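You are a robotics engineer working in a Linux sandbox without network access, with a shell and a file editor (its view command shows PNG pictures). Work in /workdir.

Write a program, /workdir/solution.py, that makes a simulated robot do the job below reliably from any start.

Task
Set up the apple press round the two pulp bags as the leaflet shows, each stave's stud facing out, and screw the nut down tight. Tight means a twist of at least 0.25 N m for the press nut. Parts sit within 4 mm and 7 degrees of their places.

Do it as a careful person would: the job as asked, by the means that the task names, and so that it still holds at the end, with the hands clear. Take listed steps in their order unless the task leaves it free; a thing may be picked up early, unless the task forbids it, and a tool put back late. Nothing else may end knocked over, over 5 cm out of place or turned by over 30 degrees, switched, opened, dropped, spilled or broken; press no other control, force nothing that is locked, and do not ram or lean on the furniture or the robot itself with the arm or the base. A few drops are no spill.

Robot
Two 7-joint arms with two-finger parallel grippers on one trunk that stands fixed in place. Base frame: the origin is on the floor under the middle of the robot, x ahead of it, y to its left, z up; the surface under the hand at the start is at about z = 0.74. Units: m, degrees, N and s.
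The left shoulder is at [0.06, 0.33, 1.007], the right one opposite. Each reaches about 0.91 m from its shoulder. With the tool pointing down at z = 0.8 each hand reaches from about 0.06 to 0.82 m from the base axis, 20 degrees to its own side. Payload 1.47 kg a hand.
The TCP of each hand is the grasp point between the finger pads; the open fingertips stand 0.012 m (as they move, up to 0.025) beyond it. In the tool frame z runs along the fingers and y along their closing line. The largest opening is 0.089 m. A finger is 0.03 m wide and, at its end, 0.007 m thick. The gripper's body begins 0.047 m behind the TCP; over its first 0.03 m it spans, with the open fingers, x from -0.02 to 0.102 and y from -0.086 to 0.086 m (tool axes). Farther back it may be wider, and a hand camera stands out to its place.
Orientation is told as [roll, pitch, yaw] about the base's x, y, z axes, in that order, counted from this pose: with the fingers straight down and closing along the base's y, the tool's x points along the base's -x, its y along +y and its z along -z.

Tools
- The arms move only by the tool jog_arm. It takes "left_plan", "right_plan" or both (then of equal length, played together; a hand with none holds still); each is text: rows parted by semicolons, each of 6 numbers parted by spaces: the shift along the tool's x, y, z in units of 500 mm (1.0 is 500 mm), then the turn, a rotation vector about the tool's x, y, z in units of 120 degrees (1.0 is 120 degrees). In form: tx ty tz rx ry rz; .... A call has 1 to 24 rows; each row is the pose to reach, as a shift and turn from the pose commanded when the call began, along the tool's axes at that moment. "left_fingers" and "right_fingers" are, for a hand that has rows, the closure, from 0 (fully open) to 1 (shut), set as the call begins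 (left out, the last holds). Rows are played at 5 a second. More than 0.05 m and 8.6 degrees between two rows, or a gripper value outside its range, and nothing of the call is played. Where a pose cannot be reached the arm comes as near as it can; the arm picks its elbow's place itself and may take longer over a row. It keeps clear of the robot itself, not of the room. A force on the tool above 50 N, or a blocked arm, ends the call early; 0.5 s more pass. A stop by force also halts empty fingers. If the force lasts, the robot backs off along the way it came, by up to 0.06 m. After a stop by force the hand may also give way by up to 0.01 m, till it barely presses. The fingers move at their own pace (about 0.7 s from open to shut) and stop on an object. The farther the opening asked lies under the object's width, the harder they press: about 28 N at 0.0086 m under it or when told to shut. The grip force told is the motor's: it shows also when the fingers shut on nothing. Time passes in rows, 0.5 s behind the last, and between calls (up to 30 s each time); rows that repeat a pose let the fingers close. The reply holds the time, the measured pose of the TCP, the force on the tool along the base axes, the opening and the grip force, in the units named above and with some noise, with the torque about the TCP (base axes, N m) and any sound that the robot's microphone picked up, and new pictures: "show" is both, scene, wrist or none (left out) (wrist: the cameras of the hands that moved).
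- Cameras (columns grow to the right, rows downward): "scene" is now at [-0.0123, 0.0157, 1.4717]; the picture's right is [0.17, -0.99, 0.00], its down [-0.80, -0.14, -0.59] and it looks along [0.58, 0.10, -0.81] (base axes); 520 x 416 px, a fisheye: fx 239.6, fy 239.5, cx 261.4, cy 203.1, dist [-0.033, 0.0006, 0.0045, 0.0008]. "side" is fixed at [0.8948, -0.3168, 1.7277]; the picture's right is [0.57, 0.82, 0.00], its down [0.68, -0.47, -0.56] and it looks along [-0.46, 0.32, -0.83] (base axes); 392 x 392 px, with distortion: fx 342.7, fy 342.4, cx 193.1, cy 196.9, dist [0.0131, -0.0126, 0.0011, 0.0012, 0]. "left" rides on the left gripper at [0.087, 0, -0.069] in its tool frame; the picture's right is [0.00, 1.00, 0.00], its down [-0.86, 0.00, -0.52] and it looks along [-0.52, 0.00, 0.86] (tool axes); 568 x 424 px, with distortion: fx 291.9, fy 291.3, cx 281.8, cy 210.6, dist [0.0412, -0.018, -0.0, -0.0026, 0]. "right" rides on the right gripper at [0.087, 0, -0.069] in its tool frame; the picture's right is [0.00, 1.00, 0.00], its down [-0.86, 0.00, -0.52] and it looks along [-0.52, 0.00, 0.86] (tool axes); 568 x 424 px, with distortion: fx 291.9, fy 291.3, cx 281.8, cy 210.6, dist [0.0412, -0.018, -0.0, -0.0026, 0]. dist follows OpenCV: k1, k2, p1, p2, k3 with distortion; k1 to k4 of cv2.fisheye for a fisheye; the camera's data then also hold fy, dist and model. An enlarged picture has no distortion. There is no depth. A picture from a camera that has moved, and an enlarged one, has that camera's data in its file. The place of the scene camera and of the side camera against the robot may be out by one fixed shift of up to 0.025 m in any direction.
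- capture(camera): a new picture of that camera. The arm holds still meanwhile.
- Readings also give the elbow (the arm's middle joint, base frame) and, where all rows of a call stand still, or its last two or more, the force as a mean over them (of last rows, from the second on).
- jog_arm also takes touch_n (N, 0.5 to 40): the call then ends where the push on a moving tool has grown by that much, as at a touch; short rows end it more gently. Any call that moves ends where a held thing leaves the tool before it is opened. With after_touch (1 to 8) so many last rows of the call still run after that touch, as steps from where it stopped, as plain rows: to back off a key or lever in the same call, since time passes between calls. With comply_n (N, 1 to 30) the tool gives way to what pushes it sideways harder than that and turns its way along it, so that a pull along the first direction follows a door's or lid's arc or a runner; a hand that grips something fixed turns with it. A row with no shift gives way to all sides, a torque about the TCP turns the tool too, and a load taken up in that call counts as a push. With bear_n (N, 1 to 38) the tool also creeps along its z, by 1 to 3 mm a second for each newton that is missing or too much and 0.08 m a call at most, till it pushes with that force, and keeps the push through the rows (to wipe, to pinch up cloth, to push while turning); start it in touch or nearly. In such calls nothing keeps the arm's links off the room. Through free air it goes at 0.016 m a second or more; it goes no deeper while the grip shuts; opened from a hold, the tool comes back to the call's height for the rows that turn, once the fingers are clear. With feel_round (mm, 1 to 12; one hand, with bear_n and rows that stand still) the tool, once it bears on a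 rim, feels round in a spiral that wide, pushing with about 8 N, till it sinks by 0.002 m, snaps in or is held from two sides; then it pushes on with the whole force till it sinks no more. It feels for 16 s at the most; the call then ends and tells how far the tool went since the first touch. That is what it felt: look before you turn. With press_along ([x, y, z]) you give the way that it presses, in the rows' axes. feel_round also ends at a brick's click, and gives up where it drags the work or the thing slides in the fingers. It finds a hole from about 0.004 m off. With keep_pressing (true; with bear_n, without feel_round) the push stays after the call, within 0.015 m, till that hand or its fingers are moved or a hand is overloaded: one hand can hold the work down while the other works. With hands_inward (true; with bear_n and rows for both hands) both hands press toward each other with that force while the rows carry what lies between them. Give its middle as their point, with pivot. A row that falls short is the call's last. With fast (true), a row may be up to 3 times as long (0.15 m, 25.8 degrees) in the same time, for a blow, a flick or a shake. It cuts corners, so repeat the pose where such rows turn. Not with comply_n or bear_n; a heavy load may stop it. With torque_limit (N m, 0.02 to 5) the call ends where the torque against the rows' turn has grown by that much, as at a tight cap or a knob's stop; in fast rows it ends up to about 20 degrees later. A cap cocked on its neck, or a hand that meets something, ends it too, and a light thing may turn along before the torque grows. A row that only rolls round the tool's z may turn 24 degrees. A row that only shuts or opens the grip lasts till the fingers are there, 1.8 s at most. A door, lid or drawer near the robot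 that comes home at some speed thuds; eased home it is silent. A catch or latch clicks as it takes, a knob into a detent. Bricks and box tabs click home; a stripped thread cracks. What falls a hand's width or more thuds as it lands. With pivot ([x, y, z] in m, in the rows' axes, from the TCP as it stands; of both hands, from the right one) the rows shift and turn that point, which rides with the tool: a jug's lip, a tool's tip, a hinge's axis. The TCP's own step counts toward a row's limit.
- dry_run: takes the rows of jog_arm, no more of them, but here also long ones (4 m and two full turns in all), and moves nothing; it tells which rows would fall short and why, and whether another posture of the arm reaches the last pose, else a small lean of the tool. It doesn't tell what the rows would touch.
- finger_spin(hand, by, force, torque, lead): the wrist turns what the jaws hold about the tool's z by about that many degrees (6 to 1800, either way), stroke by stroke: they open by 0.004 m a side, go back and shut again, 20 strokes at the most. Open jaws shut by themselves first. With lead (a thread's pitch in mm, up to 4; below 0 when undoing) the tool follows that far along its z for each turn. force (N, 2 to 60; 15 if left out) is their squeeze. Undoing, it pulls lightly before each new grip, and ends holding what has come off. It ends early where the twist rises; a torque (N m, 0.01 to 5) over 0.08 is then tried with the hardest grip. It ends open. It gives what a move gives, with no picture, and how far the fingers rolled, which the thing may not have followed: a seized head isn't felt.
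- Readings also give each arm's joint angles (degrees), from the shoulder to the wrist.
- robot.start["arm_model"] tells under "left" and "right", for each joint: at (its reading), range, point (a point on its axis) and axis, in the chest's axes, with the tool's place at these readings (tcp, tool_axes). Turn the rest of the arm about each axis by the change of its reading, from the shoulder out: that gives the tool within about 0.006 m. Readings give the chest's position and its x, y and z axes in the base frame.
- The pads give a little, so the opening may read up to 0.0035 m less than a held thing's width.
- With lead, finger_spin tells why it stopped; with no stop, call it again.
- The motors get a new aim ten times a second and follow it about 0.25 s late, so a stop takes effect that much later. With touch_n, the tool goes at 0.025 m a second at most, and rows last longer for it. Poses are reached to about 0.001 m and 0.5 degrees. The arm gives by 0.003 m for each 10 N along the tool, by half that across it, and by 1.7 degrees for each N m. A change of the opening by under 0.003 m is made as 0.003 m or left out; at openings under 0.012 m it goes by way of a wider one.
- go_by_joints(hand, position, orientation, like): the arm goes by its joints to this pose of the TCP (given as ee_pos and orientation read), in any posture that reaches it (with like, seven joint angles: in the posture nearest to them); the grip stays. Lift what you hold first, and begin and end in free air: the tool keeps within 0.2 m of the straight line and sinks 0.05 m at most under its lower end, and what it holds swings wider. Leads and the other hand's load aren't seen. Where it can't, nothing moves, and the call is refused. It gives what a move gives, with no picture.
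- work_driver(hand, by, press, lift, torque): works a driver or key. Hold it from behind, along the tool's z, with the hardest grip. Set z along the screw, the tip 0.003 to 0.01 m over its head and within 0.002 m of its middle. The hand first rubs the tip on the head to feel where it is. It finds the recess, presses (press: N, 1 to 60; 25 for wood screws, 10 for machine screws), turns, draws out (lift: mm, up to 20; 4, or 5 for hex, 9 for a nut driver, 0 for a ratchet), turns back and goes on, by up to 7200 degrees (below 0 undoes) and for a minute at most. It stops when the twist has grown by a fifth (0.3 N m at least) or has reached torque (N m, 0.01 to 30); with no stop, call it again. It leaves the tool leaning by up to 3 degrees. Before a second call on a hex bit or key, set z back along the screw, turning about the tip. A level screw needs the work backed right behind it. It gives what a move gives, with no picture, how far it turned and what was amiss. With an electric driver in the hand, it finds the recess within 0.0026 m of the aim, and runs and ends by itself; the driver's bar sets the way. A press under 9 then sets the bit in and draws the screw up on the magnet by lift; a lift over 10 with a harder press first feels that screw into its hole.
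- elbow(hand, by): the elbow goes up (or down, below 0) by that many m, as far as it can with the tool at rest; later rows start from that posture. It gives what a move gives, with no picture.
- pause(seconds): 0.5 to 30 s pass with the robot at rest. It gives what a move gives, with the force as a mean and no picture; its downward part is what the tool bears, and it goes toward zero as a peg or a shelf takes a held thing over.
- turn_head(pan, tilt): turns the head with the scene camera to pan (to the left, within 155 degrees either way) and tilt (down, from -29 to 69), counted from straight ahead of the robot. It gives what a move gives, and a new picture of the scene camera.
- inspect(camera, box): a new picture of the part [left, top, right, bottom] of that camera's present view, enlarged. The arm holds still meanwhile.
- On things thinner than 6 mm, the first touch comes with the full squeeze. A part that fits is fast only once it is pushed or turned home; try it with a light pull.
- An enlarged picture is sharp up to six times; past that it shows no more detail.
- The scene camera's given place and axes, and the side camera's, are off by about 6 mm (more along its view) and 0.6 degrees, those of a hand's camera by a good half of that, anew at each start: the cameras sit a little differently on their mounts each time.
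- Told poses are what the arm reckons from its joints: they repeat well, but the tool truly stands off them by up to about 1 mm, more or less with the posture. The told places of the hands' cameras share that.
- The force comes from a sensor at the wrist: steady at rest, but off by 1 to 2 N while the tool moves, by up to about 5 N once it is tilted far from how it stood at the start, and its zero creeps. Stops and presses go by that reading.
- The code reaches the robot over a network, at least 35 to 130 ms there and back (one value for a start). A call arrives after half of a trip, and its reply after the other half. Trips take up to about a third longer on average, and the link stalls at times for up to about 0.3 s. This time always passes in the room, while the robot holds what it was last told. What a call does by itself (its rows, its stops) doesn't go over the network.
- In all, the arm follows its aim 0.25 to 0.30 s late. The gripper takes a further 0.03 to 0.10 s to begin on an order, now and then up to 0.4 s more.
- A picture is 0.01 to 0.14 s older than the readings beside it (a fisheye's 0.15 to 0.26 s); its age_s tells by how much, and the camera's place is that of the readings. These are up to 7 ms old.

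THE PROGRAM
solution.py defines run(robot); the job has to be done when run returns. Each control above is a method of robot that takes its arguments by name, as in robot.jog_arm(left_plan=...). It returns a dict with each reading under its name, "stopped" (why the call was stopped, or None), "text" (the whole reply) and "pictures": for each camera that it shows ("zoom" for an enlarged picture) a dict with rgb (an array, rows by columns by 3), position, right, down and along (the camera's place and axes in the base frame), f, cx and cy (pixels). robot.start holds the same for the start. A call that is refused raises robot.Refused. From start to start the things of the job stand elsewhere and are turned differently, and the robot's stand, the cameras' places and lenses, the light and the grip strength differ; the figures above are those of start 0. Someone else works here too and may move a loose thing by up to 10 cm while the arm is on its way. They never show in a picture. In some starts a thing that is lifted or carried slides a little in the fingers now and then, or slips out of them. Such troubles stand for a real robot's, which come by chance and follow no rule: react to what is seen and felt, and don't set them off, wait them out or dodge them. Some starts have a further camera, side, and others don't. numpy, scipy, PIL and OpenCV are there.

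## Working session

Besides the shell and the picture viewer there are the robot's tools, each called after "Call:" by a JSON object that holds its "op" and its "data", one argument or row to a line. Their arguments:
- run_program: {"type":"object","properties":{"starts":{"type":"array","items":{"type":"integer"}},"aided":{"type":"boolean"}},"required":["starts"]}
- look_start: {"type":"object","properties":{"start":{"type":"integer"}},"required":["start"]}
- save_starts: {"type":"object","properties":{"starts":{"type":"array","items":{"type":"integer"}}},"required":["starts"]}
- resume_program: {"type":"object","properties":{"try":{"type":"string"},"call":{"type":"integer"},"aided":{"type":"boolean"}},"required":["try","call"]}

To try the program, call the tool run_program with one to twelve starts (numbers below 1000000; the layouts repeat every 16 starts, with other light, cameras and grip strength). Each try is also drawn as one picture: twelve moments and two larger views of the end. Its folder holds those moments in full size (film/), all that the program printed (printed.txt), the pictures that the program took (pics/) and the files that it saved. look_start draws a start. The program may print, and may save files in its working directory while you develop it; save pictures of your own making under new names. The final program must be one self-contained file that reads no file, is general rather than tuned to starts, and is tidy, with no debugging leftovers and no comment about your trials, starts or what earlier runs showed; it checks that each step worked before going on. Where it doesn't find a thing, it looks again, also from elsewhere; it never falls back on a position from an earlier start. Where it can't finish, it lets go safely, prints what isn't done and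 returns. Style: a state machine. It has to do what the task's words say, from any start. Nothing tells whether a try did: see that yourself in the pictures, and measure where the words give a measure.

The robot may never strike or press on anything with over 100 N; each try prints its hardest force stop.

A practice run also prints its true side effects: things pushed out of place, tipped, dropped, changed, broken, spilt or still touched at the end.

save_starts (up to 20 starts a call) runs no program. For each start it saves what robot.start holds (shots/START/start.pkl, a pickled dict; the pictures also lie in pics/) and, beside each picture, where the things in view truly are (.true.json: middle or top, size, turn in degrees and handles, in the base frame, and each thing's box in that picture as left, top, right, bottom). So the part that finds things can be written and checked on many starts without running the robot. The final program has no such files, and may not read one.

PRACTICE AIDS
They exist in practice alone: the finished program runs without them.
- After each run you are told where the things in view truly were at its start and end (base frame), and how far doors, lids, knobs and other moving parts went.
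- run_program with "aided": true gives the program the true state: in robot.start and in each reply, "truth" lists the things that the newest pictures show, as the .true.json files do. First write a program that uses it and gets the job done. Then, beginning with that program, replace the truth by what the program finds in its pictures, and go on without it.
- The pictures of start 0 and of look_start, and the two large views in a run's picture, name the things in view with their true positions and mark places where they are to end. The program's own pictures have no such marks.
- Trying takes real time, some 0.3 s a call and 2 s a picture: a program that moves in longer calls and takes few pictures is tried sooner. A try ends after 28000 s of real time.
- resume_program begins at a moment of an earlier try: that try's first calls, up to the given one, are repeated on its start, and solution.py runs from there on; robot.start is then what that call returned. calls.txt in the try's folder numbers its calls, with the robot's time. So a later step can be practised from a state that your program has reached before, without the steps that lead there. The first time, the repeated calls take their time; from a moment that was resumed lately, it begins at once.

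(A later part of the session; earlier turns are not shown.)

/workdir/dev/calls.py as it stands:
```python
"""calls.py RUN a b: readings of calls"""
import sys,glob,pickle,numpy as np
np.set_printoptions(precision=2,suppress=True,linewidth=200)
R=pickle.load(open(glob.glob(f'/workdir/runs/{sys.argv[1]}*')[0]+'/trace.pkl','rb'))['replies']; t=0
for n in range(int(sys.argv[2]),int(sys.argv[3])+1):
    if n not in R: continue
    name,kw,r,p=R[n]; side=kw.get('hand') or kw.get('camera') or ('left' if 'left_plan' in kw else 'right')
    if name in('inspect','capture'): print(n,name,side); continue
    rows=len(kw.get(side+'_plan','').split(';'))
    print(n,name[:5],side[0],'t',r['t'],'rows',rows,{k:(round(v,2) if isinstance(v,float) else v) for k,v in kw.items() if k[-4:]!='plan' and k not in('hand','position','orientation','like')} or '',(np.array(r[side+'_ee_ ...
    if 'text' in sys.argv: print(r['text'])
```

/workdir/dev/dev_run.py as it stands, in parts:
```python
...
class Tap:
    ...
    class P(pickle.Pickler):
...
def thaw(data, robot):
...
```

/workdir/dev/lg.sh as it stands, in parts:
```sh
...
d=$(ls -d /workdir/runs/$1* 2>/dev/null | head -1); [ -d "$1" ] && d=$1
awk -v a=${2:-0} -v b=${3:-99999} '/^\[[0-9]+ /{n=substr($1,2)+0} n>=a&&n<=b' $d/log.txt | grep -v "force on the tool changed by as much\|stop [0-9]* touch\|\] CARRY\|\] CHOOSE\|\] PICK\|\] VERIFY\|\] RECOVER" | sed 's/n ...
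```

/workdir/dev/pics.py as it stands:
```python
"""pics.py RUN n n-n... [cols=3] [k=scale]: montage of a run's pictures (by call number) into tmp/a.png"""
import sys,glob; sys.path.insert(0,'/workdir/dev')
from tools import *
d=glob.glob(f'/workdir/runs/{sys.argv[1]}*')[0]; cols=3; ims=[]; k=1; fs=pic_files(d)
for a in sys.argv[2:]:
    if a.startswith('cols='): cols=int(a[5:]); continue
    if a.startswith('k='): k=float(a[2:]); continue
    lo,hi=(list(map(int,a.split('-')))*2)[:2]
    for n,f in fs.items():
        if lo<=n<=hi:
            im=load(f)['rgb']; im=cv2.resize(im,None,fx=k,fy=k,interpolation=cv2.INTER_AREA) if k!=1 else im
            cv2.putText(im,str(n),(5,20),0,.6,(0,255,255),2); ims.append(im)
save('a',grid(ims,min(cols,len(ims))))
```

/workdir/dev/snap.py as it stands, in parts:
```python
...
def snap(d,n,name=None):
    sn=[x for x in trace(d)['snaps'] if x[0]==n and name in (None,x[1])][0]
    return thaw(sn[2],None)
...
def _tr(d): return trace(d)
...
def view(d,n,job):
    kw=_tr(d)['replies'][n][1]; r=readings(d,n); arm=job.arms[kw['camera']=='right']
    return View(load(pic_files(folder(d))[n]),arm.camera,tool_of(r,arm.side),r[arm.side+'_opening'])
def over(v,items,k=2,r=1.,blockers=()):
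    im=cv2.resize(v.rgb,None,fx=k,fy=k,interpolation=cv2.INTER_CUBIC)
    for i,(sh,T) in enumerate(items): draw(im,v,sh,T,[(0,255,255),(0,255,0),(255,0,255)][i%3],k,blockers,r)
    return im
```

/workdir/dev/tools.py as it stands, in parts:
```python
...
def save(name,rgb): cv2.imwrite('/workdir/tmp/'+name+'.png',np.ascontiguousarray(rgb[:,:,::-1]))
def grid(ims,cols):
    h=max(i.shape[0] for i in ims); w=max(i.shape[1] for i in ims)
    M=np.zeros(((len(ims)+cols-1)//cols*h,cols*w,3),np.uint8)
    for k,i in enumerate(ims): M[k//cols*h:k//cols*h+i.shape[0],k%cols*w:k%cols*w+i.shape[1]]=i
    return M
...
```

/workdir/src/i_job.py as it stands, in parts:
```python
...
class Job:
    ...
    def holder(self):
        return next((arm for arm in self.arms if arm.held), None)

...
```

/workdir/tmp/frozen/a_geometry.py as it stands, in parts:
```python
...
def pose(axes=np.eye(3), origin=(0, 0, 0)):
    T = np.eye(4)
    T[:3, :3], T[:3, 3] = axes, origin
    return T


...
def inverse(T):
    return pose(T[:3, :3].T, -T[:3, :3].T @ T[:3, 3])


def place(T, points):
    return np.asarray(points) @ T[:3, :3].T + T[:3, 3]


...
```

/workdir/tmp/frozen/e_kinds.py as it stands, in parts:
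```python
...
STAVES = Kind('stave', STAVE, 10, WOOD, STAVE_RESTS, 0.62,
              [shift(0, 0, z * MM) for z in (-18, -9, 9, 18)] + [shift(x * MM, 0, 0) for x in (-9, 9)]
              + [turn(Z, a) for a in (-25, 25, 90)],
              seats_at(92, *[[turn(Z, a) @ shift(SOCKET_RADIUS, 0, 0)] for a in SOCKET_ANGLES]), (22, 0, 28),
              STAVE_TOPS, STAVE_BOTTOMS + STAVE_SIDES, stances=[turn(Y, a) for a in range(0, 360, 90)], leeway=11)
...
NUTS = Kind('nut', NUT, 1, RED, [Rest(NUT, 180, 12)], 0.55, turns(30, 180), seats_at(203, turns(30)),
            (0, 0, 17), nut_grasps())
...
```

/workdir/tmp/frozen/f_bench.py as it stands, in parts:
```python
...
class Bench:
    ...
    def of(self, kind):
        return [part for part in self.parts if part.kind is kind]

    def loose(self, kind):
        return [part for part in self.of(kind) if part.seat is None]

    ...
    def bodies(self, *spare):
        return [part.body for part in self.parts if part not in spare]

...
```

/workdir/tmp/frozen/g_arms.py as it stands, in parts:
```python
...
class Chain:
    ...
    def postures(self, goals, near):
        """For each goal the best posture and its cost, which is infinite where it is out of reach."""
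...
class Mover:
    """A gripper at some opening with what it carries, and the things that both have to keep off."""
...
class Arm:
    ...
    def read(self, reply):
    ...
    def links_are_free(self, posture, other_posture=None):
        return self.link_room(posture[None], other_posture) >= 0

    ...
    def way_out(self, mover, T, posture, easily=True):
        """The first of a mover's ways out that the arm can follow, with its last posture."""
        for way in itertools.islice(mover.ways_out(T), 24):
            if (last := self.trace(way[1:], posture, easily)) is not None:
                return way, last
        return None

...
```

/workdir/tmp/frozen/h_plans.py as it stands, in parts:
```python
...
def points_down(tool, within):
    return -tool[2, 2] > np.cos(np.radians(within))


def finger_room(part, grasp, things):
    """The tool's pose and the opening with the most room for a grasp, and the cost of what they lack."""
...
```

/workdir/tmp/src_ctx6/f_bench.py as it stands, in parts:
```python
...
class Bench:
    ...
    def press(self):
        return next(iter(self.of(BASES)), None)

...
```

```bash
cd /workdir && show(){ n=$(grep -n "$2" runs/$1/log.txt | sed -n "${5:-1}p" | cut -d: -f1); echo "== $1 $2"; sed -n "$((n-$3)),$((n+$4))p" runs/$1/log.txt | grep -v "force on the tool changed\|\] CARRY\|\] RECOVER" | sed 's/np.float64//g; s/  */ /g' | cut -c1-190; }; show 033_start214 "fell short" 12 26; show 033_start214 "stopped 31 mm" 3 28 5
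```

```text
== 033_start214 fell short
 press press base q 0.843 c 0.0 n 289.0 [-0.2 0.3 0.1 -0. 0. 0.2]
 press press base q 0.868 c 0.0 n 253.0 [ 0.4 0.7 -0. -0. -0. 0.1]
 load hoop q 0.893 c 0.0 n 359.0 [-0.2 0.8 0.7 -0.6 0.3 0. ]
[395 t=806 cpu=135] SEAT 
 feel False [-0.2 -0.1 -0.9 -0.1 -0.5 -0.4] [-0.1 -0.1 0.9] [0.03 0.04 0.01]
 settle [0.04 0.1 2.8 ] [-0.5 0.1 -1.3 0.28 0.04 -0.02] [535. 99. 872.] 2 0011000000 r 65.39
 settle [0.01 0.74 2.03] [-0.3 0. -1.3 0.25 0.04 -0.03] [535. 100. 872.] 2 0111000000 r 65.39
 settle [0.57 0.32 0.89] [-0.9 0.1 -1. 0.28 0.01 -0.05] [535. 100. 872.] 2 0111000000 r 65.39
 settle [ 0.28 1.32 -0.14] [-0.1 0. -1.2 0.31 -0.01 -0.03] [535. 101. 873.] 3 0121000000 r 65.56
 settle [ 0.52 1.42 -1.48] [-0.6 0.1 0.3 0.33 0.09 -0.06] [535. 101. 873.] 3 0120000000 r 65.53
 settle [ 0.28 1.83 -2.41] [-0.9 0. -0.5 0.34 -0.04 -0.05] [535. 101. 873.] 3 0120001100 r 65.31
 settle [ 0.27 1.95 -3.24] [-0.6 0.2 -0.4 0.34 0.03 -0.06] [535. 101. 872.] 2 0020000100 r 65.31
 SETBACK the left arm fell short
[415 t=838 cpu=135] LINE_UP Placing l hoop at [530 100 930] tip [534 9 889] z [-0. -0. -1.] opening 0.028 seat 0
 load hoop q 0.783 c 0.0 n 90.0 [ 0. -1.9 0.6 -2.5 -0.1 0.1]
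 press press base q 0.755 c 0.0 n 290.0 [ 0.6 -0.1 0.1 0. -0. -0. ]
 press press base q 0.842 c 0.0 n 244.0 [-0. 1. -0. -0. -0. 0.]
 load hoop q 0.855 c 0.0 n 375.0 [ 0.1 1. 3.1 -1.9 -0.3 -0. ]
[423 t=854 cpu=136] SEAT 
 feel False [ 0.2 -0.3 0.8 -0.1 -0.1 -0.1] [ 0. 0. -1.6] [-0.2 0.02 0.01]
 settle [ 0.03 -0.13 1.51] [ 0.2 0.2 -2.3 -0.25 0.03 0. ] [535. 99. 872.] 0 0000000004 r 65.00
 settle [-0.36 0.47 0.5 ] [ 0.2 0.2 -2.1 -0.18 0.06 0. ] [535. 100. 871.] 0 0000000004 r 64.97
 settle [-0.39 0.47 0.41] [-0.2 0.4 -0.6 -0.11 0.13 0.01] [535. 100. 870.] 0 0000000004 r 64.97
 settle [-0.57 0.42 0.16] [ 0.1 0.2 -0.3 -0.04 0.15 0. ] [535. 100. 870.] 0 0000000004 r 64.97
 settle [-0.61 0.42 0.16] [ 0.1 0.2 -0.2 -0. 0.02 -0.01] [535. 100. 870.] 0 0000000004 r 64.97
[435 t=874 cpu=136] VERIFY 
 seated hoop True q 0.836 c 0.0 n 164.0 [ 0.4 -0.8 -0.2 0.1 0.1 0. ]
[436 t=874 cpu=136] CHOOSE 
[436 t=874 cpu=137] LOOK Pick l half plate at [419 563 762] tip [19 0 49] z [ 0.01 0. -1. ] opening 0.077 way 2
 refit half plate True q 0.842 c 0.972 n 201.0 [ 0.2 0.6 -0.7 -0. 0. -0. ]
[442 t=885 cpu=138] PICK 
 ease [-0.1 0. 0.1 0.1 0.1 0.1] [-0.1 -0.3 0.9]
 grip 68.0 [ 0. -0.1 1. ] [-0.1 -0.2 0.1]
[446 t=893 cpu=138] LINE_UP Placing l half plate at [419 562 880] tip [535 118 905] z [ 0. -0. -1.] opening 0.078 seat 0
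 load half plate q 0.774 c 0.0 n 175.0 [-0.4 -0. 1.3 0.1 3.2 0. ]
 press press base q 0.711 c 0.0 n 125.0 [-0.5 -0.2 -0. 0. -0. 0.1]
== 033_start214 stopped 31 mm
[590 t=1152 cpu=155] SEAT 
 feel True [ 8.1 0. -35.5 -0.2 -0. -0. ] [ 0.3 -0.2 0.7] [ 0.03 -0.04 0.03]
 SETBACK the half plate stopped 31 mm over its seat
[596 t=1163 cpu=155] LINE_UP Placing r half plate at [ 535 63 1008] tip [536 78 902] z [-0.01 0.19 -0.98] opening 0.076 seat 1
 load half plate q 0.793 c 0.0 n 171.0 [-0.1 0. 0.1 0.2 0.2 0. ]
 press press base q 0.695 c 0.0 n 107.0 [-0.4 0.6 -0. -0. 0. -0.1]
[599 t=1167 cpu=156] SEAT 
 feel True [ 1.5 0.3 -4.5 -0.2 0.2 -0.2] [-0.2 -0.4 0.5] [-0.01 -0.06 0.01]
[603 t=1176 cpu=156] VERIFY 
 seated half plate True q 0.757 c 0.0 n 178.0 [-0.9 1.2 -0.2 -0. 0.7 -0.1]
[604 t=1176 cpu=156] CHOOSE 
[604 t=1176 cpu=156] LOOK Pick r bridge at [324 149 752] tip [ 0 0 31] z [-0. -0. -1.] opening 0.049 way 2
 refit bridge True q 0.926 c 0.96 n 121.0 [0. 0. 0.2 0. 0. 0.3]
[609 t=1183 cpu=156] PICK 
 ease [-0.1 -0.5 -0. 0.2 0. -0. ] [-0.2 0. -0.4]
 grip 39.9 [-0.2 0.1 -0.5] [-0.5 -0.2 1. ]
[613 t=1192 cpu=156] LINE_UP Placing r bridge at [325 149 873] tip [534 101 929] z [-0. -0. -1.] opening 0.05 seat 0
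 load bridge q 0.856 c 0.0 n 136.0 [-0.4 0.1 -0.1 -0. -0.3 0.1]
 press press base q 0.764 c 0.0 n 138.0 [ 0.2 -0.6 0. 0. 0. 0. ]
[617 t=1196 cpu=156] SEAT 
 feel True [ 0.1 0.3 -5.2 -0.2 -0.1 0. ] [ 0.1 0.5 -0.4] [-0.09 -0.03 0.01]
[621 t=1206 cpu=156] VERIFY 
 seated bridge True q 0.923 c 0.0 n 116.0 [ 0.6 0.3 0.3 0.1 0.1 -0.1]
[622 t=1206 cpu=156] CHOOSE 
[622 t=1206 cpu=157] LOOK Pick r washer at [335 67 744] tip [ 0 0 26] z [ 0. -0. -1.] opening 0.045 way 2
 refit washer True q 0.724 c 0.888 n 58.0 [-0.1 -0.1 0.1 -0. -0. 0. ]
```

```bash
cd /workdir && python3 dev/calls.py 033_start214 393 416 110 | cut -c1-260; python3 dev/pics.py 033_start214 388-470 k=0.7 cols=4
```

```text
393 inspect left
394 go_by r t 806.1 rows 1  [ 442.9   56.9 1024.7] [ 30.8  -1.1 -46.7] F [ 0.3 -0.3  0.3] M [0.01 0.04 0.04] w 0.0241 
395 inspect right
396 jog_a l t 807.4 rows 2  [534.5 189.2 933.9] [  0.2   0.2 -90.2] F [ 0.  -0.4 -1.9] M [0.32 0.02 0.01] w 0.0182 
397 jog_a l t 810.8 rows 14 {'touch_n': 3} [534.6 189.2 893.4] [  0.2  -0.3 -89.6] F [-0.1 -0.1  0.9] M [0.03 0.04 0.01] w 0.0182 
398 jog_a l t 812.3 rows 4  [535.4 189.1 893.6] [  0.2  -0.3 -90. ] F [ 0.2 -0.1  3.5] M [-0.18  0.05  0.08] w 0.0182 
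399 jog_a l t 813.8 rows 4  [535.5 189.1 893.5] [  0.3   0.1 -90. ] F [-0.5  0.1  6.3] M [-0.25  0.04  0.04] w 0.0182 
400 jog_a l t 815.4 rows 4  [535.2 189.5 893.3] [  0.3   0.1 -90. ] F [-0.3 -0.8  9.1] M [-0.16  0.02  0.03] w 0.0182 
401 jog_a l t 816.8 rows 4  [535.2 189.5 893.2] [  0.2   0.4 -90. ] F [ 0.4 -0.1 11.3] M [-0.18  0.04  0.02] w 0.0182 
402 jog_a l t 818.3 rows 4  [535.8 189.4 893.1] [  0.    0.1 -90. ] F [-0.6  1.  13.2] M [-0.05  0.04  0.01] w 0.0182 
403 jog_a l t 819.7 rows 4  [535.5 189.9 892.8] [  0.2   0.  -90. ] F [-0.2  0.9 15.8] M [-0.08  0.03  0.  ] w 0.0182 
404 jog_a l t 821.2 rows 4  [535.1 189.8 892.5] [  0.3   0.1 -89.9] F [ 0.8  1.7 16.9] M [-0.07  0.06  0.02] w 0.0182 
405 jog_a l t 822.7 rows 4  [535.1 189.6 892.4] [  0.2   0.3 -90.3] F [ 0.8  1.9 16.8] M [-0.08 -0.03  0.04] w 0.0182 
406 jog_a l t 824.1 rows 4  [535.2 189.4 892. ] [  0.2   0.3 -90.3] F [ 0.3  2.  18.1] M [-0.04  0.01  0.02] w 0.0182 
407 jog_a l t 825.6 rows 4  [535.1 189.9 891.7] [  0.    0.6 -90.2] F [ 0.5  1.9 18.1] M [-0.07  0.01  0.01] w 0.0182 
408 jog_a l t 827.1 rows 4  [535.3 189.2 891.5] [  0.1   1.2 -90. ] F [-0.1  2.  18.4] M [-0.04 -0.02 -0.01] w 0.0182 
409 jog_a l t 828.5 rows 4  [534.9 190.  891.1] [  0.    1.6 -89.9] F [ 0.7  1.9 18.2] M [-0.01 -0.04  0.01] w 0.0182 
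410 jog_a l t 830.0 rows 4  [535.3 189.8 890.7] [  0.    2.2 -90. ] F [ 0.2  2.  19.7] M [ 0.01  0.06 -0.02] w 0.0182 
411 jog_a l t 831.5 rows 4  [535.1 189.9 890.7] [ -0.1   2.8 -90. ] F [-0.1  1.9 18.9] M [ 0.02 -0.07 -0.01] w 0.0182 
412 jog_a l t 832.9 rows 4  [534.8 189.7 890.8] [  0.2   3.4 -89.9] F [ 0.2  2.1 19. ] M [ 0.02  0.   -0.02] w 0.0182 
413 jog_a l t 835.2 rows 8  [530.9 188.6 925.3] [ -0.8   4.1 -90.1] F [-0.2 -0.4 -2. ] M [ 0.31 -0.02  0.  ] w 0.0182 
414 pause r t 836.3 rows 1 {'seconds': 0.5} [ 443.5   57.1 1025.1] [ 30.8  -1.1 -46.7] F [ 0.7 -0.4  0.4] M [0.   0.09 0.07] w 0.0241 
415 jog_a l t 838.2 rows 6  [531.1 188.6 955. ] [ -1.1   4.3 -90.2] F [ 0.1 -0.4 -1.8] M [0.3  0.02 0.01] w 0.0182 
416 go_by r t 841.5 rows 1  [ 320.1 -510.5 1066.6] [ -5.9  30.4 177.6] F [0.  0.1 0.1] M [-0.03 -0.01  0.02] w 0.0241 
```

View /workdir/tmp/a.png

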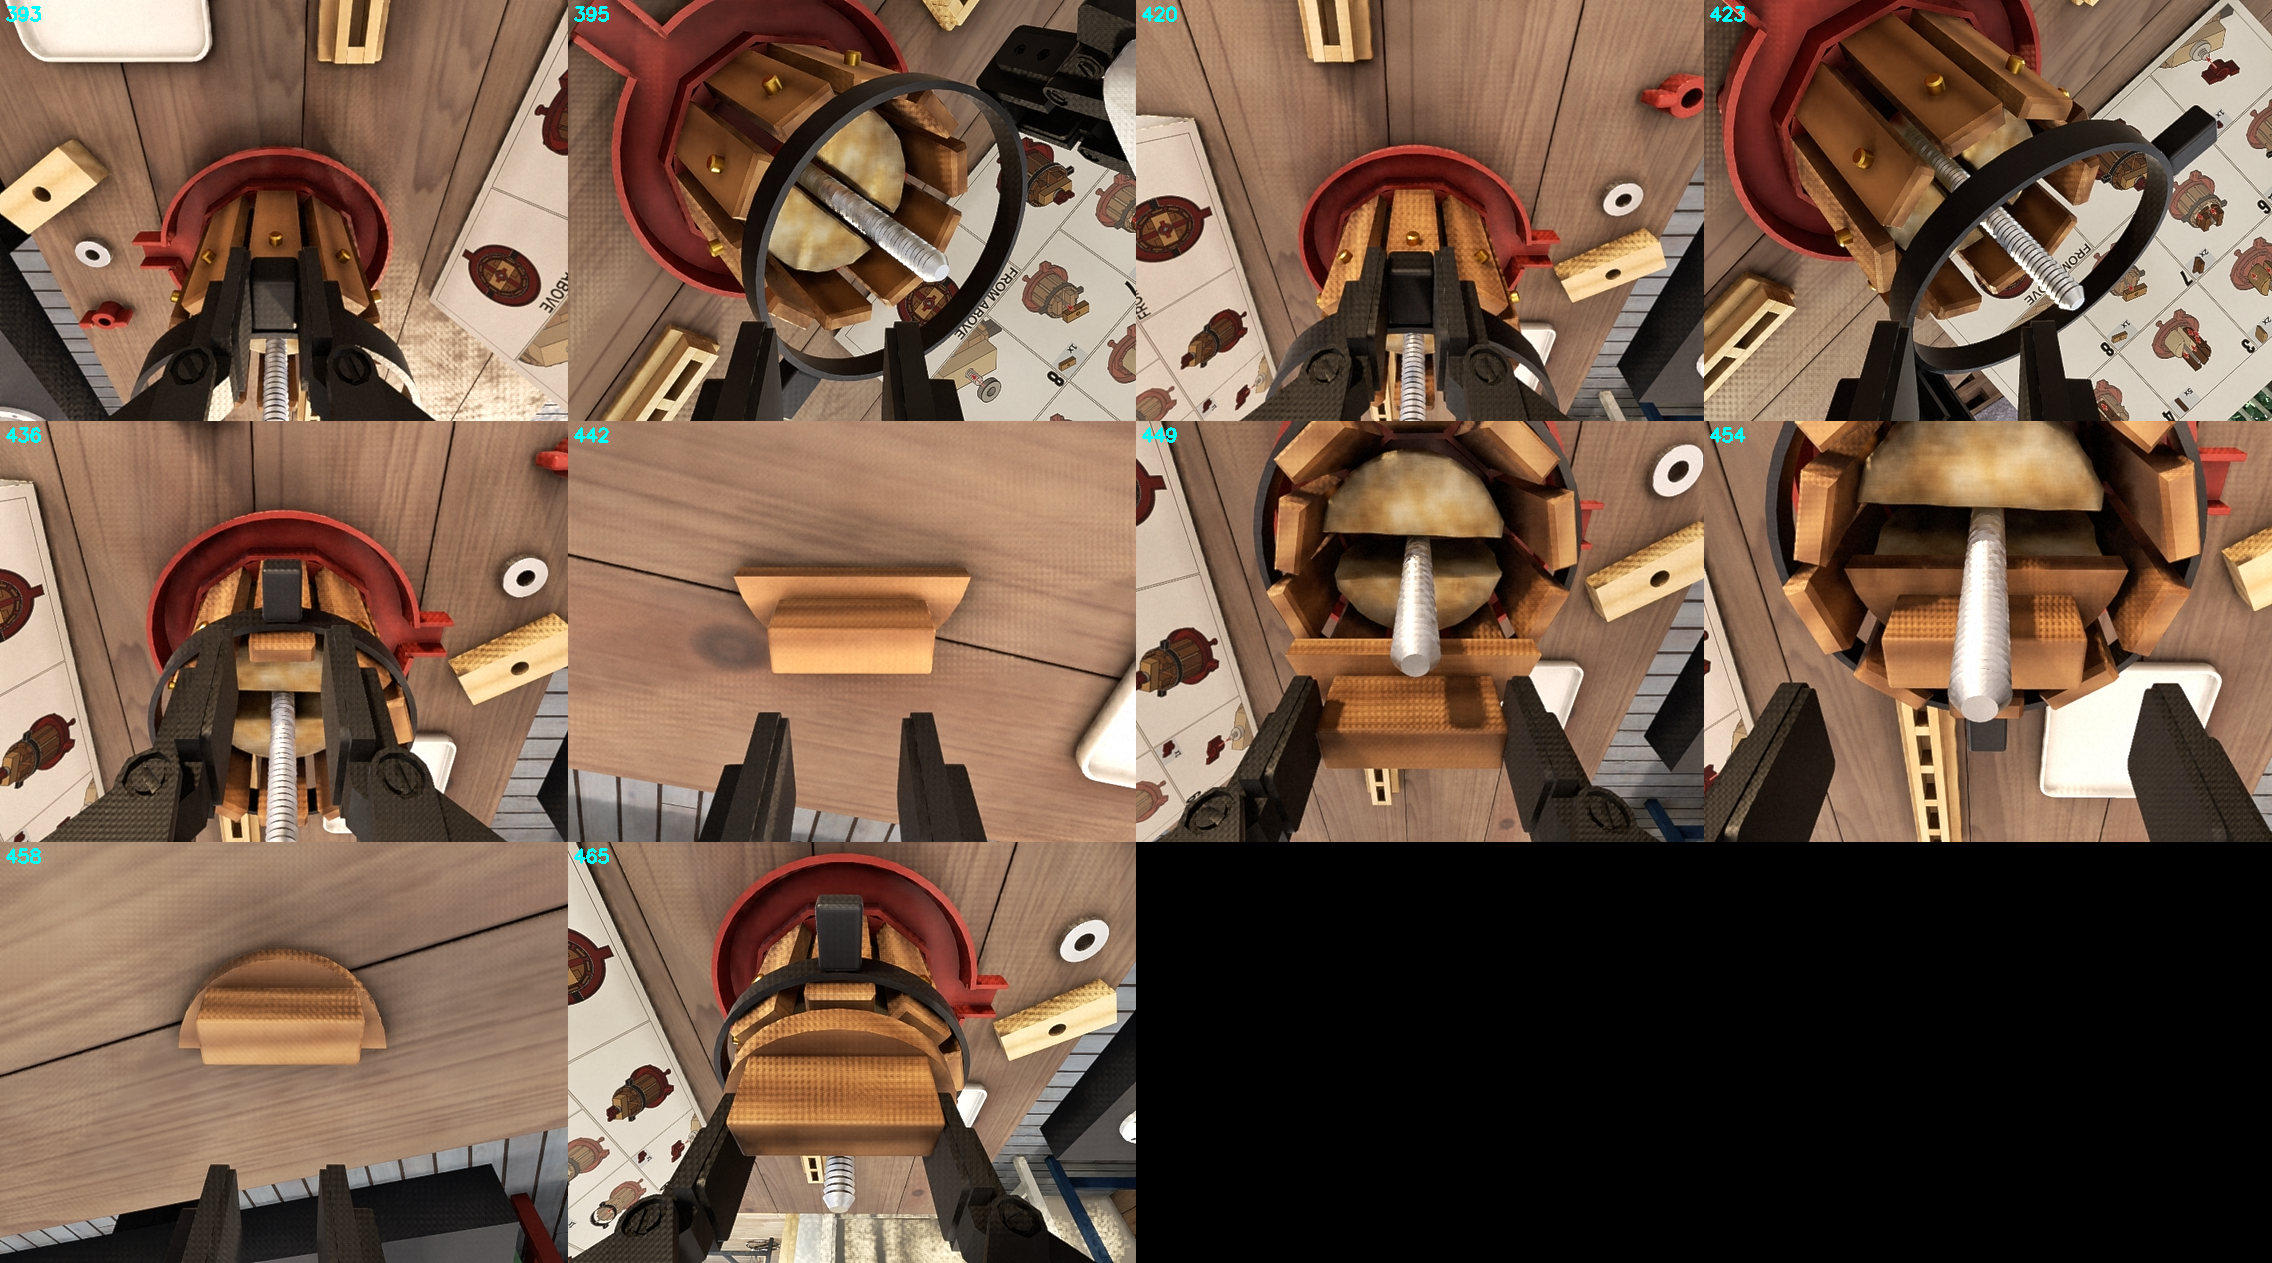

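```bash
cd /workdir && cat > tmp/t1.py <<'EOF'
exec(open('/workdir/dev/snap.py').read())
def st(run,ns):
  R=_tr(run)['replies']
  for n in ns:
    t=R[n][2].get('truth') or []
    s=[x for x in t if x['name']=='stave']; h=[x for x in t if 'hoop' in x['name']]
    c=np.array([x['centre'] for x in s])*1000; m=np.array([535,100])
    a=np.degrees(np.arctan2(*(c[:,:2]-m).T[::-1]))%360; o=np.argsort(a)
    print(n,R[n][0][:5],[(x['centre'],x['tilt'],x.get('turn')) for x in h],' '.join(f"{a[i]:.0f}:{np.linalg.norm(c[i,:2]-m):.1f}/{c[i,2]-832:.0f}/{s[i]['tilt']}" for i in o))
st('033_start214',[393,395,396,397,398,402,406,412,413,415,420,423,425,435,454,465,470,590,599,603])
print(_tr('033_start214')['replies'][395][2]['truth'][-1])
EOF
python3 tmp/t1.py
```

```text
393 inspe [([0.535, 0.1, 0.915], 0, None)] 18:65.1/0/0 54:65.2/0/0 90:65.0/0/0 126:65.2/0/0 161:65.5/0/0 198:65.1/0/0 234:65.8/0/0 270:66.0/0/0 306:65.8/0/0 342:65.1/0/0
395 inspe [([0.535, 0.1, 0.916], 0, None)] 18:65.1/0/0 54:65.2/0/0 90:65.0/0/0 126:65.2/0/0 161:65.5/0/0 198:65.1/0/0 234:65.8/0/0 270:66.0/0/0 306:65.8/0/0 342:65.1/0/0
396 jog_a [([0.534, 0.099, 0.915], 0, None)] 18:65.1/0/0 54:65.2/0/0 90:65.0/0/0 126:65.2/0/0 161:65.5/0/0 198:65.1/0/0 234:65.8/0/0 270:66.0/0/0 306:65.8/0/0 342:65.1/0/0
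397 jog_a [([0.535, 0.099, 0.87], 0, None)] 18:65.1/0/0 54:65.8/0/0 90:65.0/0/0 126:65.2/0/0 161:65.5/0/0 198:65.1/0/0 234:65.8/0/0 270:66.0/0/0 306:65.8/0/0 342:65.1/0/0
398 jog_a [([0.536, 0.099, 0.87], 0, None)] 18:65.1/0/0 54:65.2/0/0 90:65.0/0/0 126:65.2/0/0 161:65.5/0/0 198:65.1/0/0 234:65.8/0/0 270:66.0/0/1 306:65.8/0/0 342:65.1/0/0
402 jog_a [([0.536, 0.099, 0.87], 0, None)] 18:65.1/0/0 54:65.8/0/1 90:65.0/0/1 126:65.2/0/0 161:65.5/0/0 198:65.1/0/0 234:65.8/0/0 270:66.0/0/0 306:65.8/0/0 342:65.1/0/0
406 jog_a [([0.535, 0.099, 0.872], 2, None)] 18:65.1/0/0 54:65.2/0/0 90:65.0/0/1 126:65.2/0/1 161:65.5/0/0 198:65.1/0/0 234:65.8/0/0 270:66.0/0/0 306:65.8/0/0 342:65.1/0/0
412 jog_a [([0.535, 0.101, 0.872], 2, None)] 18:65.1/0/0 54:64.4/0/0 90:66.0/0/2 126:65.2/0/0 161:65.5/0/0 198:65.1/0/0 234:65.8/0/0 270:65.0/0/1 306:65.8/0/0 342:65.1/0/0
413 jog_a [([0.531, 0.1, 0.905], 2, None)] 18:65.1/0/0 54:64.4/0/0 90:65.0/0/0 126:65.2/0/0 161:65.5/0/0 198:65.1/0/0 234:65.8/0/0 270:66.0/0/0 306:65.8/0/0 342:62.0/0/4
415 jog_a [([0.531, 0.1, 0.935], 2, None)] 18:65.1/0/0 54:64.4/0/0 90:65.0/0/0 126:65.2/0/0 161:65.5/0/0 198:65.1/0/0 234:65.8/0/0 270:66.0/0/0 306:65.8/0/0 342:62.0/0/4
420 inspe [([0.535, 0.1, 0.919], 5, None)] 18:65.1/0/0 54:64.4/0/0 90:65.0/0/0 126:65.2/0/0 161:65.5/0/0 198:65.1/0/0 234:65.8/0/0 270:66.0/0/0 306:65.8/0/0 342:62.0/0/4
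423 inspe [([0.535, 0.1, 0.919], 5, None)] 18:65.1/0/0 54:64.4/0/0 90:65.0/0/0 126:65.2/0/0 161:65.5/0/0 198:65.1/0/0 234:65.8/0/0 270:66.0/0/0 306:65.8/0/0 342:62.0/0/4
425 jog_a [([0.535, 0.099, 0.873], 0, None)] 18:65.1/0/0 54:64.4/0/0 90:65.0/0/0 126:65.2/0/0 161:65.5/0/0 198:65.1/0/0 234:65.8/0/0 270:66.0/0/0 306:65.8/0/0 342:62.0/0/4
435 jog_a [([0.535, 0.1, 0.87], 0, None)] 18:65.1/0/0 54:64.4/0/0 90:65.0/0/0 126:65.2/0/0 162:65.1/0/0 198:65.1/0/0 234:65.8/0/0 270:66.0/0/0 306:65.8/0/0 342:62.0/0/4
454 inspe [([0.535, 0.1, 0.87], 0, None)] 18:65.1/0/0 54:64.4/0/0 90:65.0/0/0 126:65.2/0/0 162:65.1/0/0 198:65.1/0/0 234:65.8/0/0 270:66.0/0/0 306:65.8/0/0 342:62.0/0/4
465 inspe [([0.535, 0.1, 0.87], 0, None)] 18:65.1/0/0 54:64.4/0/0 90:65.0/0/0 126:65.2/0/0 162:65.1/0/0 198:65.1/0/0 234:65.8/0/0 270:66.0/0/0 306:65.8/0/0 342:62.0/0/4
470 jog_a [([0.535, 0.1, 0.87], 0, None)] 18:65.1/0/0 54:64.4/0/0 90:65.0/0/0 126:65.2/0/0 162:65.1/0/0 198:65.1/0/0 234:65.8/0/0 270:66.0/0/0 306:65.8/0/0 342:62.0/0/4
590 inspe [([0.535, 0.1, 0.87], 0, None)] 18:65.1/0/0 54:64.4/0/0 90:65.0/0/0 126:65.2/0/0 161:65.5/0/0 198:65.1/0/0 234:65.8/0/0 270:66.0/0/0 306:65.8/0/0 342:62.0/0/4
599 inspe [([0.535, 0.1, 0.87], 0, None)] 18:65.1/0/0 54:64.4/0/0 90:65.0/0/0 126:65.2/0/0 161:65.5/0/0 198:65.1/0/0 234:65.8/0/0 270:66.0/0/0 306:65.8/0/0 342:65.1/0/1
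603 jog_a [([0.535, 0.1, 0.87], 0, None)] 18:65.1/0/1 54:64.4/0/0 90:65.0/0/0 126:65.2/0/0 161:65.5/0/0 198:65.1/0/0 234:65.8/0/0 270:66.0/0/0 306:65.8/0/0 342:65.1/0/1
{'name': 'bridge block', 'centre': [0.325, 0.149, 0.752], 'size': [0.1, 0.04, 0.024], 'yaw': -147.0, 'tilt': 0, 'foot_top_z': [0.74, 0.764]}
```

```bash
cd /workdir && cat > dev/tilts.py <<'EOF'
"""tilts.py RUN...: true tilt of seated staves at each verify"""
exec(open('/workdir/dev/snap.py').read())
for run in sys.argv[1:]:
    tr=_tr(run); R=tr['replies']; out=[]
    for sn in tr['snaps']:
        if sn[1]=='verify':
            job=thaw(sn[2],None); m=job.bench.press.pose[:2,3]
            s=[x for x in R[sn[0]+1][2].get('truth') or [] if x['name']=='stave' and np.linalg.norm(np.array(x['centre'][:2])-m)<.08]
            out.append(job.plan.part.kind.name[0]+str(len(s))+''.join(f"({x['tilt']},{np.linalg.norm(np.array(x['centre'][:2])-m)*1000:.0f},{x['centre'][2]*1000-832:.0f})" for x in s if x['tilt']>1 or abs(x['centre'][2]-.832)>.0015))
    print(run,*out)
EOF
python3 dev/tilts.py $(ls runs | grep ^033); for s in 208 210 211 212 215; do echo $s $(grep -c settle runs/033_start$s/log.txt); grep settle runs/033_start$s/log.txt | sed 's/  */ /g' | sed -n '1p;$p'; done; grep -h "round" runs/033*/log.txt | cut -c1-120
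```

```text
033_start208 b0 b0 s1 s2 s3 s4 s5 s6 s7 s8 s9 s10 h10 h10 h10 b10 w10
033_start210 b0 b0 s1 s2 s3 s4 s5 s6 s7 s8 s9 s10 h10 h10 h10 b10
033_start211 b0 b0 s1 s2 s3 s4 s5 s6 s7 s8 s9 s10 h10 h10 h10 b10 w10
033_start212 b0 b0 s1 s2 s3 s4 s5 s6 s7 s8 s9 s10 h10 h10 h10 b10 w10
033_start214 b0 b0 s1 s2 s3 s4 s5 s6 s7 s8 s9 s10 h10(4,62,0) h10(4,62,0) h10 b10 w10
033_start215 b0 b0 s1 s2 s3 s4 s5 s6 s7 s8 s9 s10 h10 h10 h10 b10 w10
208 12
 settle [-0.26 -0. 1.97] [ 0. 0.2 -2.6 0.2 0. 0. ] [484. 50. 872.] 0 0000000000 r 65.36
 settle [-0.16 0.31 0.39] [-0.1 0.5 -0. 0.03 0.01 0. ] [485. 50. 870.] 0 0000000000 r 65.36
210 9
 settle [ 0.17 -0.53 2.19] [-0.1 0.1 -2.9 0.22 -0.01 0. ] [485. 0. 872.] 0 0000000000 r 65.16
 settle [ 0.18 -0.24 0.38] [ 0.1 0.3 0. -0.05 0.02 -0.01] [485. 0. 870.] 0 0000000000 r 65.16
211 6
 settle [0.44 0.22 1.9 ] [-0.1 -0.2 -2.7 0.26 -0.02 0. ] [485. -99. 872.] 0 0000000000 r 65.29
 settle [-0.26 0.57 -0.14] [ 0. 0. 0. 0.05 -0.01 0.01] [485. -99. 870.] 0 0000100000 r 65.39
212 11
 settle [-0.69 0.56 1.72] [ 0.1 0. -2.5 0.24 0.01 0. ] [483. 0. 873.] 1 0000000000 r 65.13
 settle [-1.04 0.41 -1.33] [-0.3 -0.1 0.3 0.03 -0.04 0. ] [483. 0. 870.] 0 1001000001 r 65.14
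215 7
 settle [-0.33 -0.09 2.11] [ 0.1 -0.1 -2.7 0.23 0.01 0. ] [534. -50. 872.] 0 0000000000 r 65.36
 settle [-0.08 0.2 -0.1 ] [ 0.1 0. 0.4 0.04 -0.02 0.01] [535. -50. 870.] 0 0000000000 r 65.36
```

```bash
cd /workdir && cat > tmp/t2.py <<'EOF'
exec(open('/workdir/dev/snap.py').read())
ims=[]
for run,n in (('033_start215',247),('033_start215',250),('033_start215',255),('033_start215',260)):
    tr=_tr(run); 
    while tr['replies'][n][0]!='inspect': n-=1
    sn=[x for x in tr['snaps'] if x[0]>=n][0]; job=thaw(sn[2],None); v=view(run,n,job); p=job.holder.held
    ims.append(over(v,[(p.shape,p.pose)],1,.8))
for run in ('033_start208','033_start215'):
    tr=_tr(run); sn=[x for x in tr['snaps'] if x[1]=='finish'][0]; job=thaw(sn[2],None); n=sn[0]
    while tr['replies'][n][0]!='inspect': n-=1
    v=view(run,n,job); p=job.bench.of(NUTS)[0]
    ims.append(over(v,[(p.shape,p.pose)],1,.8,job.bench.bodies(p)))
for n in (371,376):
    run='033_start211'; tr=_tr(run)
    sn=[x for x in tr['snaps'] if x[0]>=n][0]; job=thaw(sn[2],None); v=view(run,n,job); p=job.plan.part
    ims.append(over(v,[(p.shape,p.pose)],1,.8))
save('a',grid(ims,4))
EOF
python3 tmp/t2.py
```

```text
(no output)
```

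View /workdir/tmp/a.png

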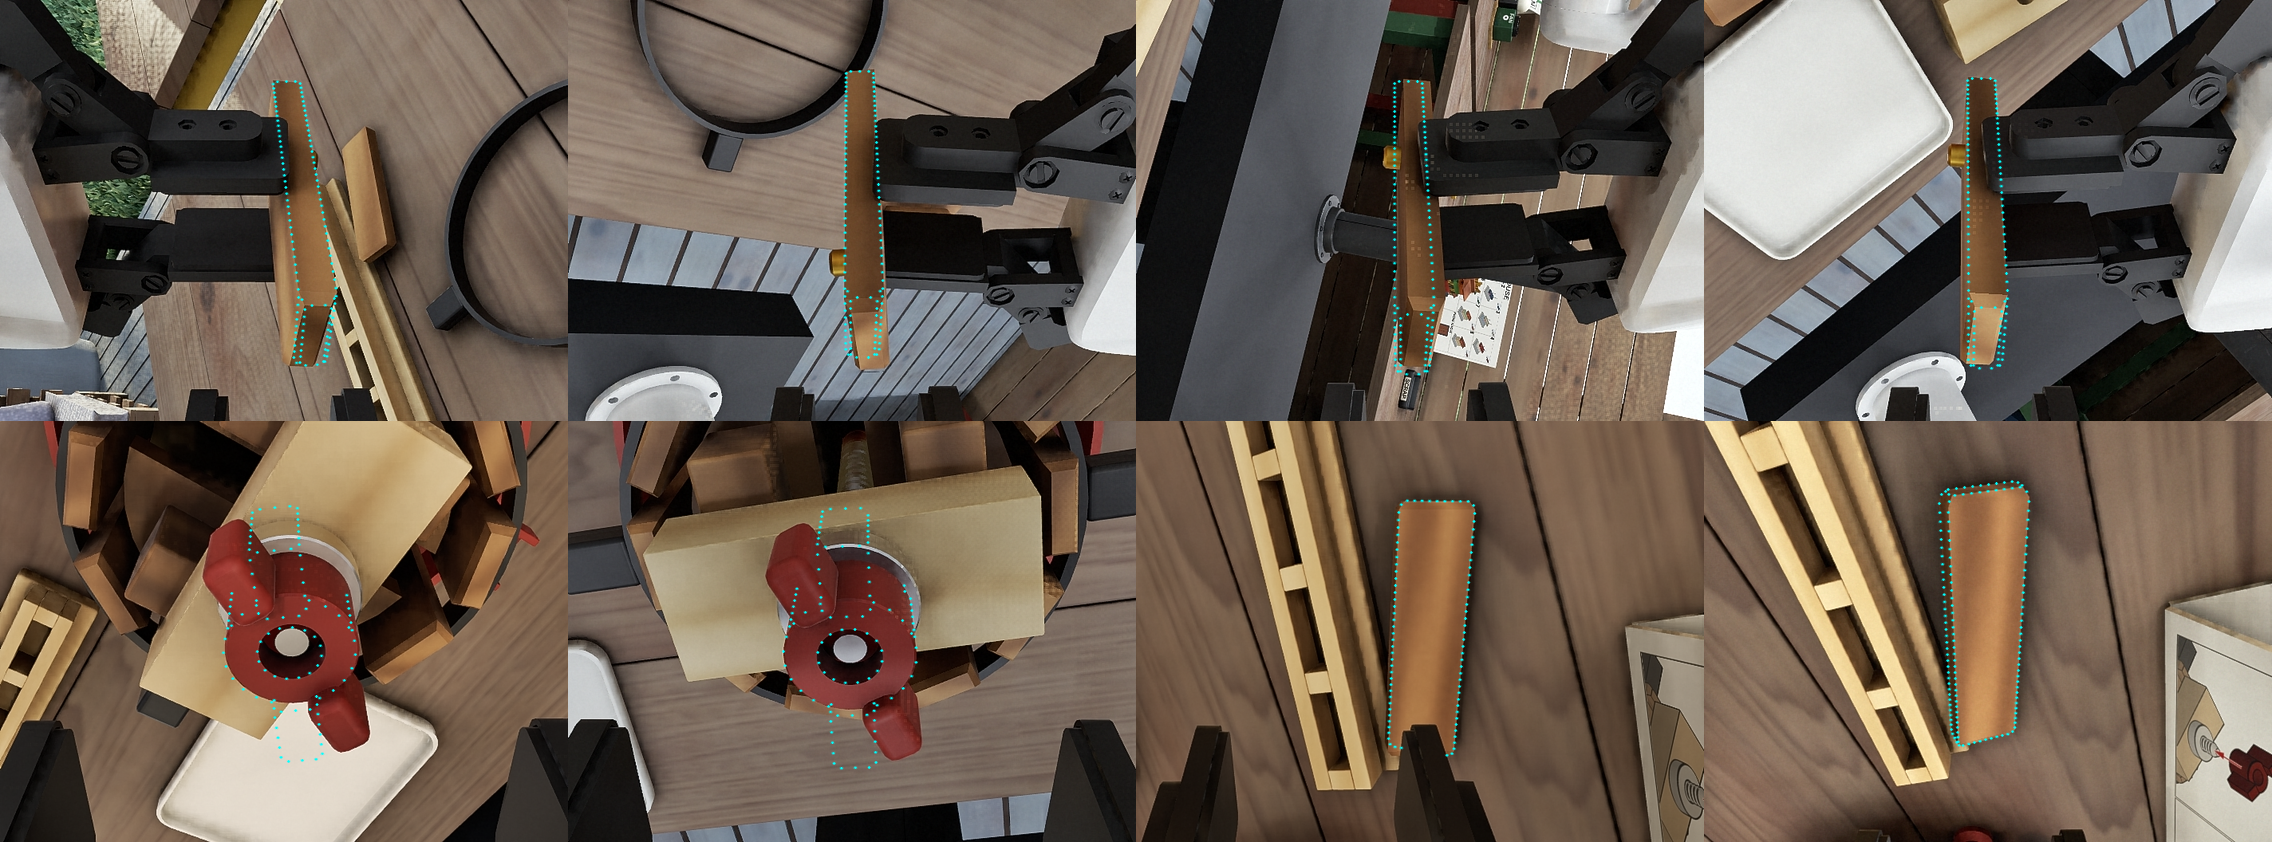

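```bash
cd /workdir && cat > dev/top.py <<'EOF'
def top(job,extra=(),scale=900,box=(0.15,0.9,-0.7,0.7)):
    x0,x1,y0,y1=box; im=np.full((int((x1-x0)*scale),int((y1-y0)*scale),3),255,np.uint8)
    px=lambda P: np.column_stack([(y1-P[:,1])*scale,(x1-P[:,0])*scale]).astype(np.int32)
    for sh,T,col in [(p.shape,p.pose,(0,0,0) if p.seat is None else (150,150,150)) for p in job.bench.parts]+[(s,T,(255,0,0)) for s,T in extra]:
        for pc in sh.pieces: cv2.polylines(im,[cv2.convexHull(px(place(T,pc)))],True,col,1,cv2.LINE_AA)
    return im
def why(job,part):
    out=collections.Counter()
    for arm in job.arms:
        for g in part.kind.grasps:
            if not points_down(part.pose@g.pose,60): continue
            (q,),(c,)=arm.chain.postures([part.pose@g.pose],arm.joints)
            things=job.bench.bodies(part); cost,found=finger_room(part,g,things)
            r='room' if not found else 'reach' if c==np.inf else 'links' if not arm.links_are_free(q) else 'in' if not arm.way_out(Mover(found[1],things+[part.body]),found[0],q) else 'out' if not arm.way_out(Mover(g.width,things,[(part.shape,inverse(found[0])@part.pose)]),found[0],q) else 'OK'
            out[arm.side[0]+':'+r]+=1
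    return dict(out)
EOF
cat > tmp/t3.py <<'EOF'
exec(open('/workdir/dev/snap.py').read()); exec(open('/workdir/dev/top.py').read())
ims=[]
for run,n in (('033_start211',323),('033_start211',367),('033_start212',370),('033_start212',412)):
    job=snap(run,n,'choose'); ims.append(top(job,scale=700))
    for p in job.bench.loose(STAVES): print(run,n,(p.middle*1000).round(),p.pose[2,:3],why(job,p))
save('a',grid(ims,2))
EOF
python3 tmp/t3.py
```

```text
033_start211 323 [598.  98. 748.] [-0.9   0.44  0.01] {'l:reach': 18, 'l:room': 90, 'r:reach': 18, 'r:room': 90}
033_start211 367 [597.  98. 749.] [-0.92  0.4   0.01] {'l:in': 28, 'l:links': 12, 'l:room': 60, 'l:OK': 4, 'l:reach': 4, 'r:reach': 40, 'r:OK': 8, 'r:room': 60}
033_start212 370 [427. 372. 748.] [-0.88  0.47  0.  ] {'l:room': 108, 'r:room': 108}
033_start212 412 [428. 372. 750.] [-0.88 -0.48  0.  ] {'l:OK': 20, 'l:room': 88, 'r:reach': 20, 'r:room': 88}
```

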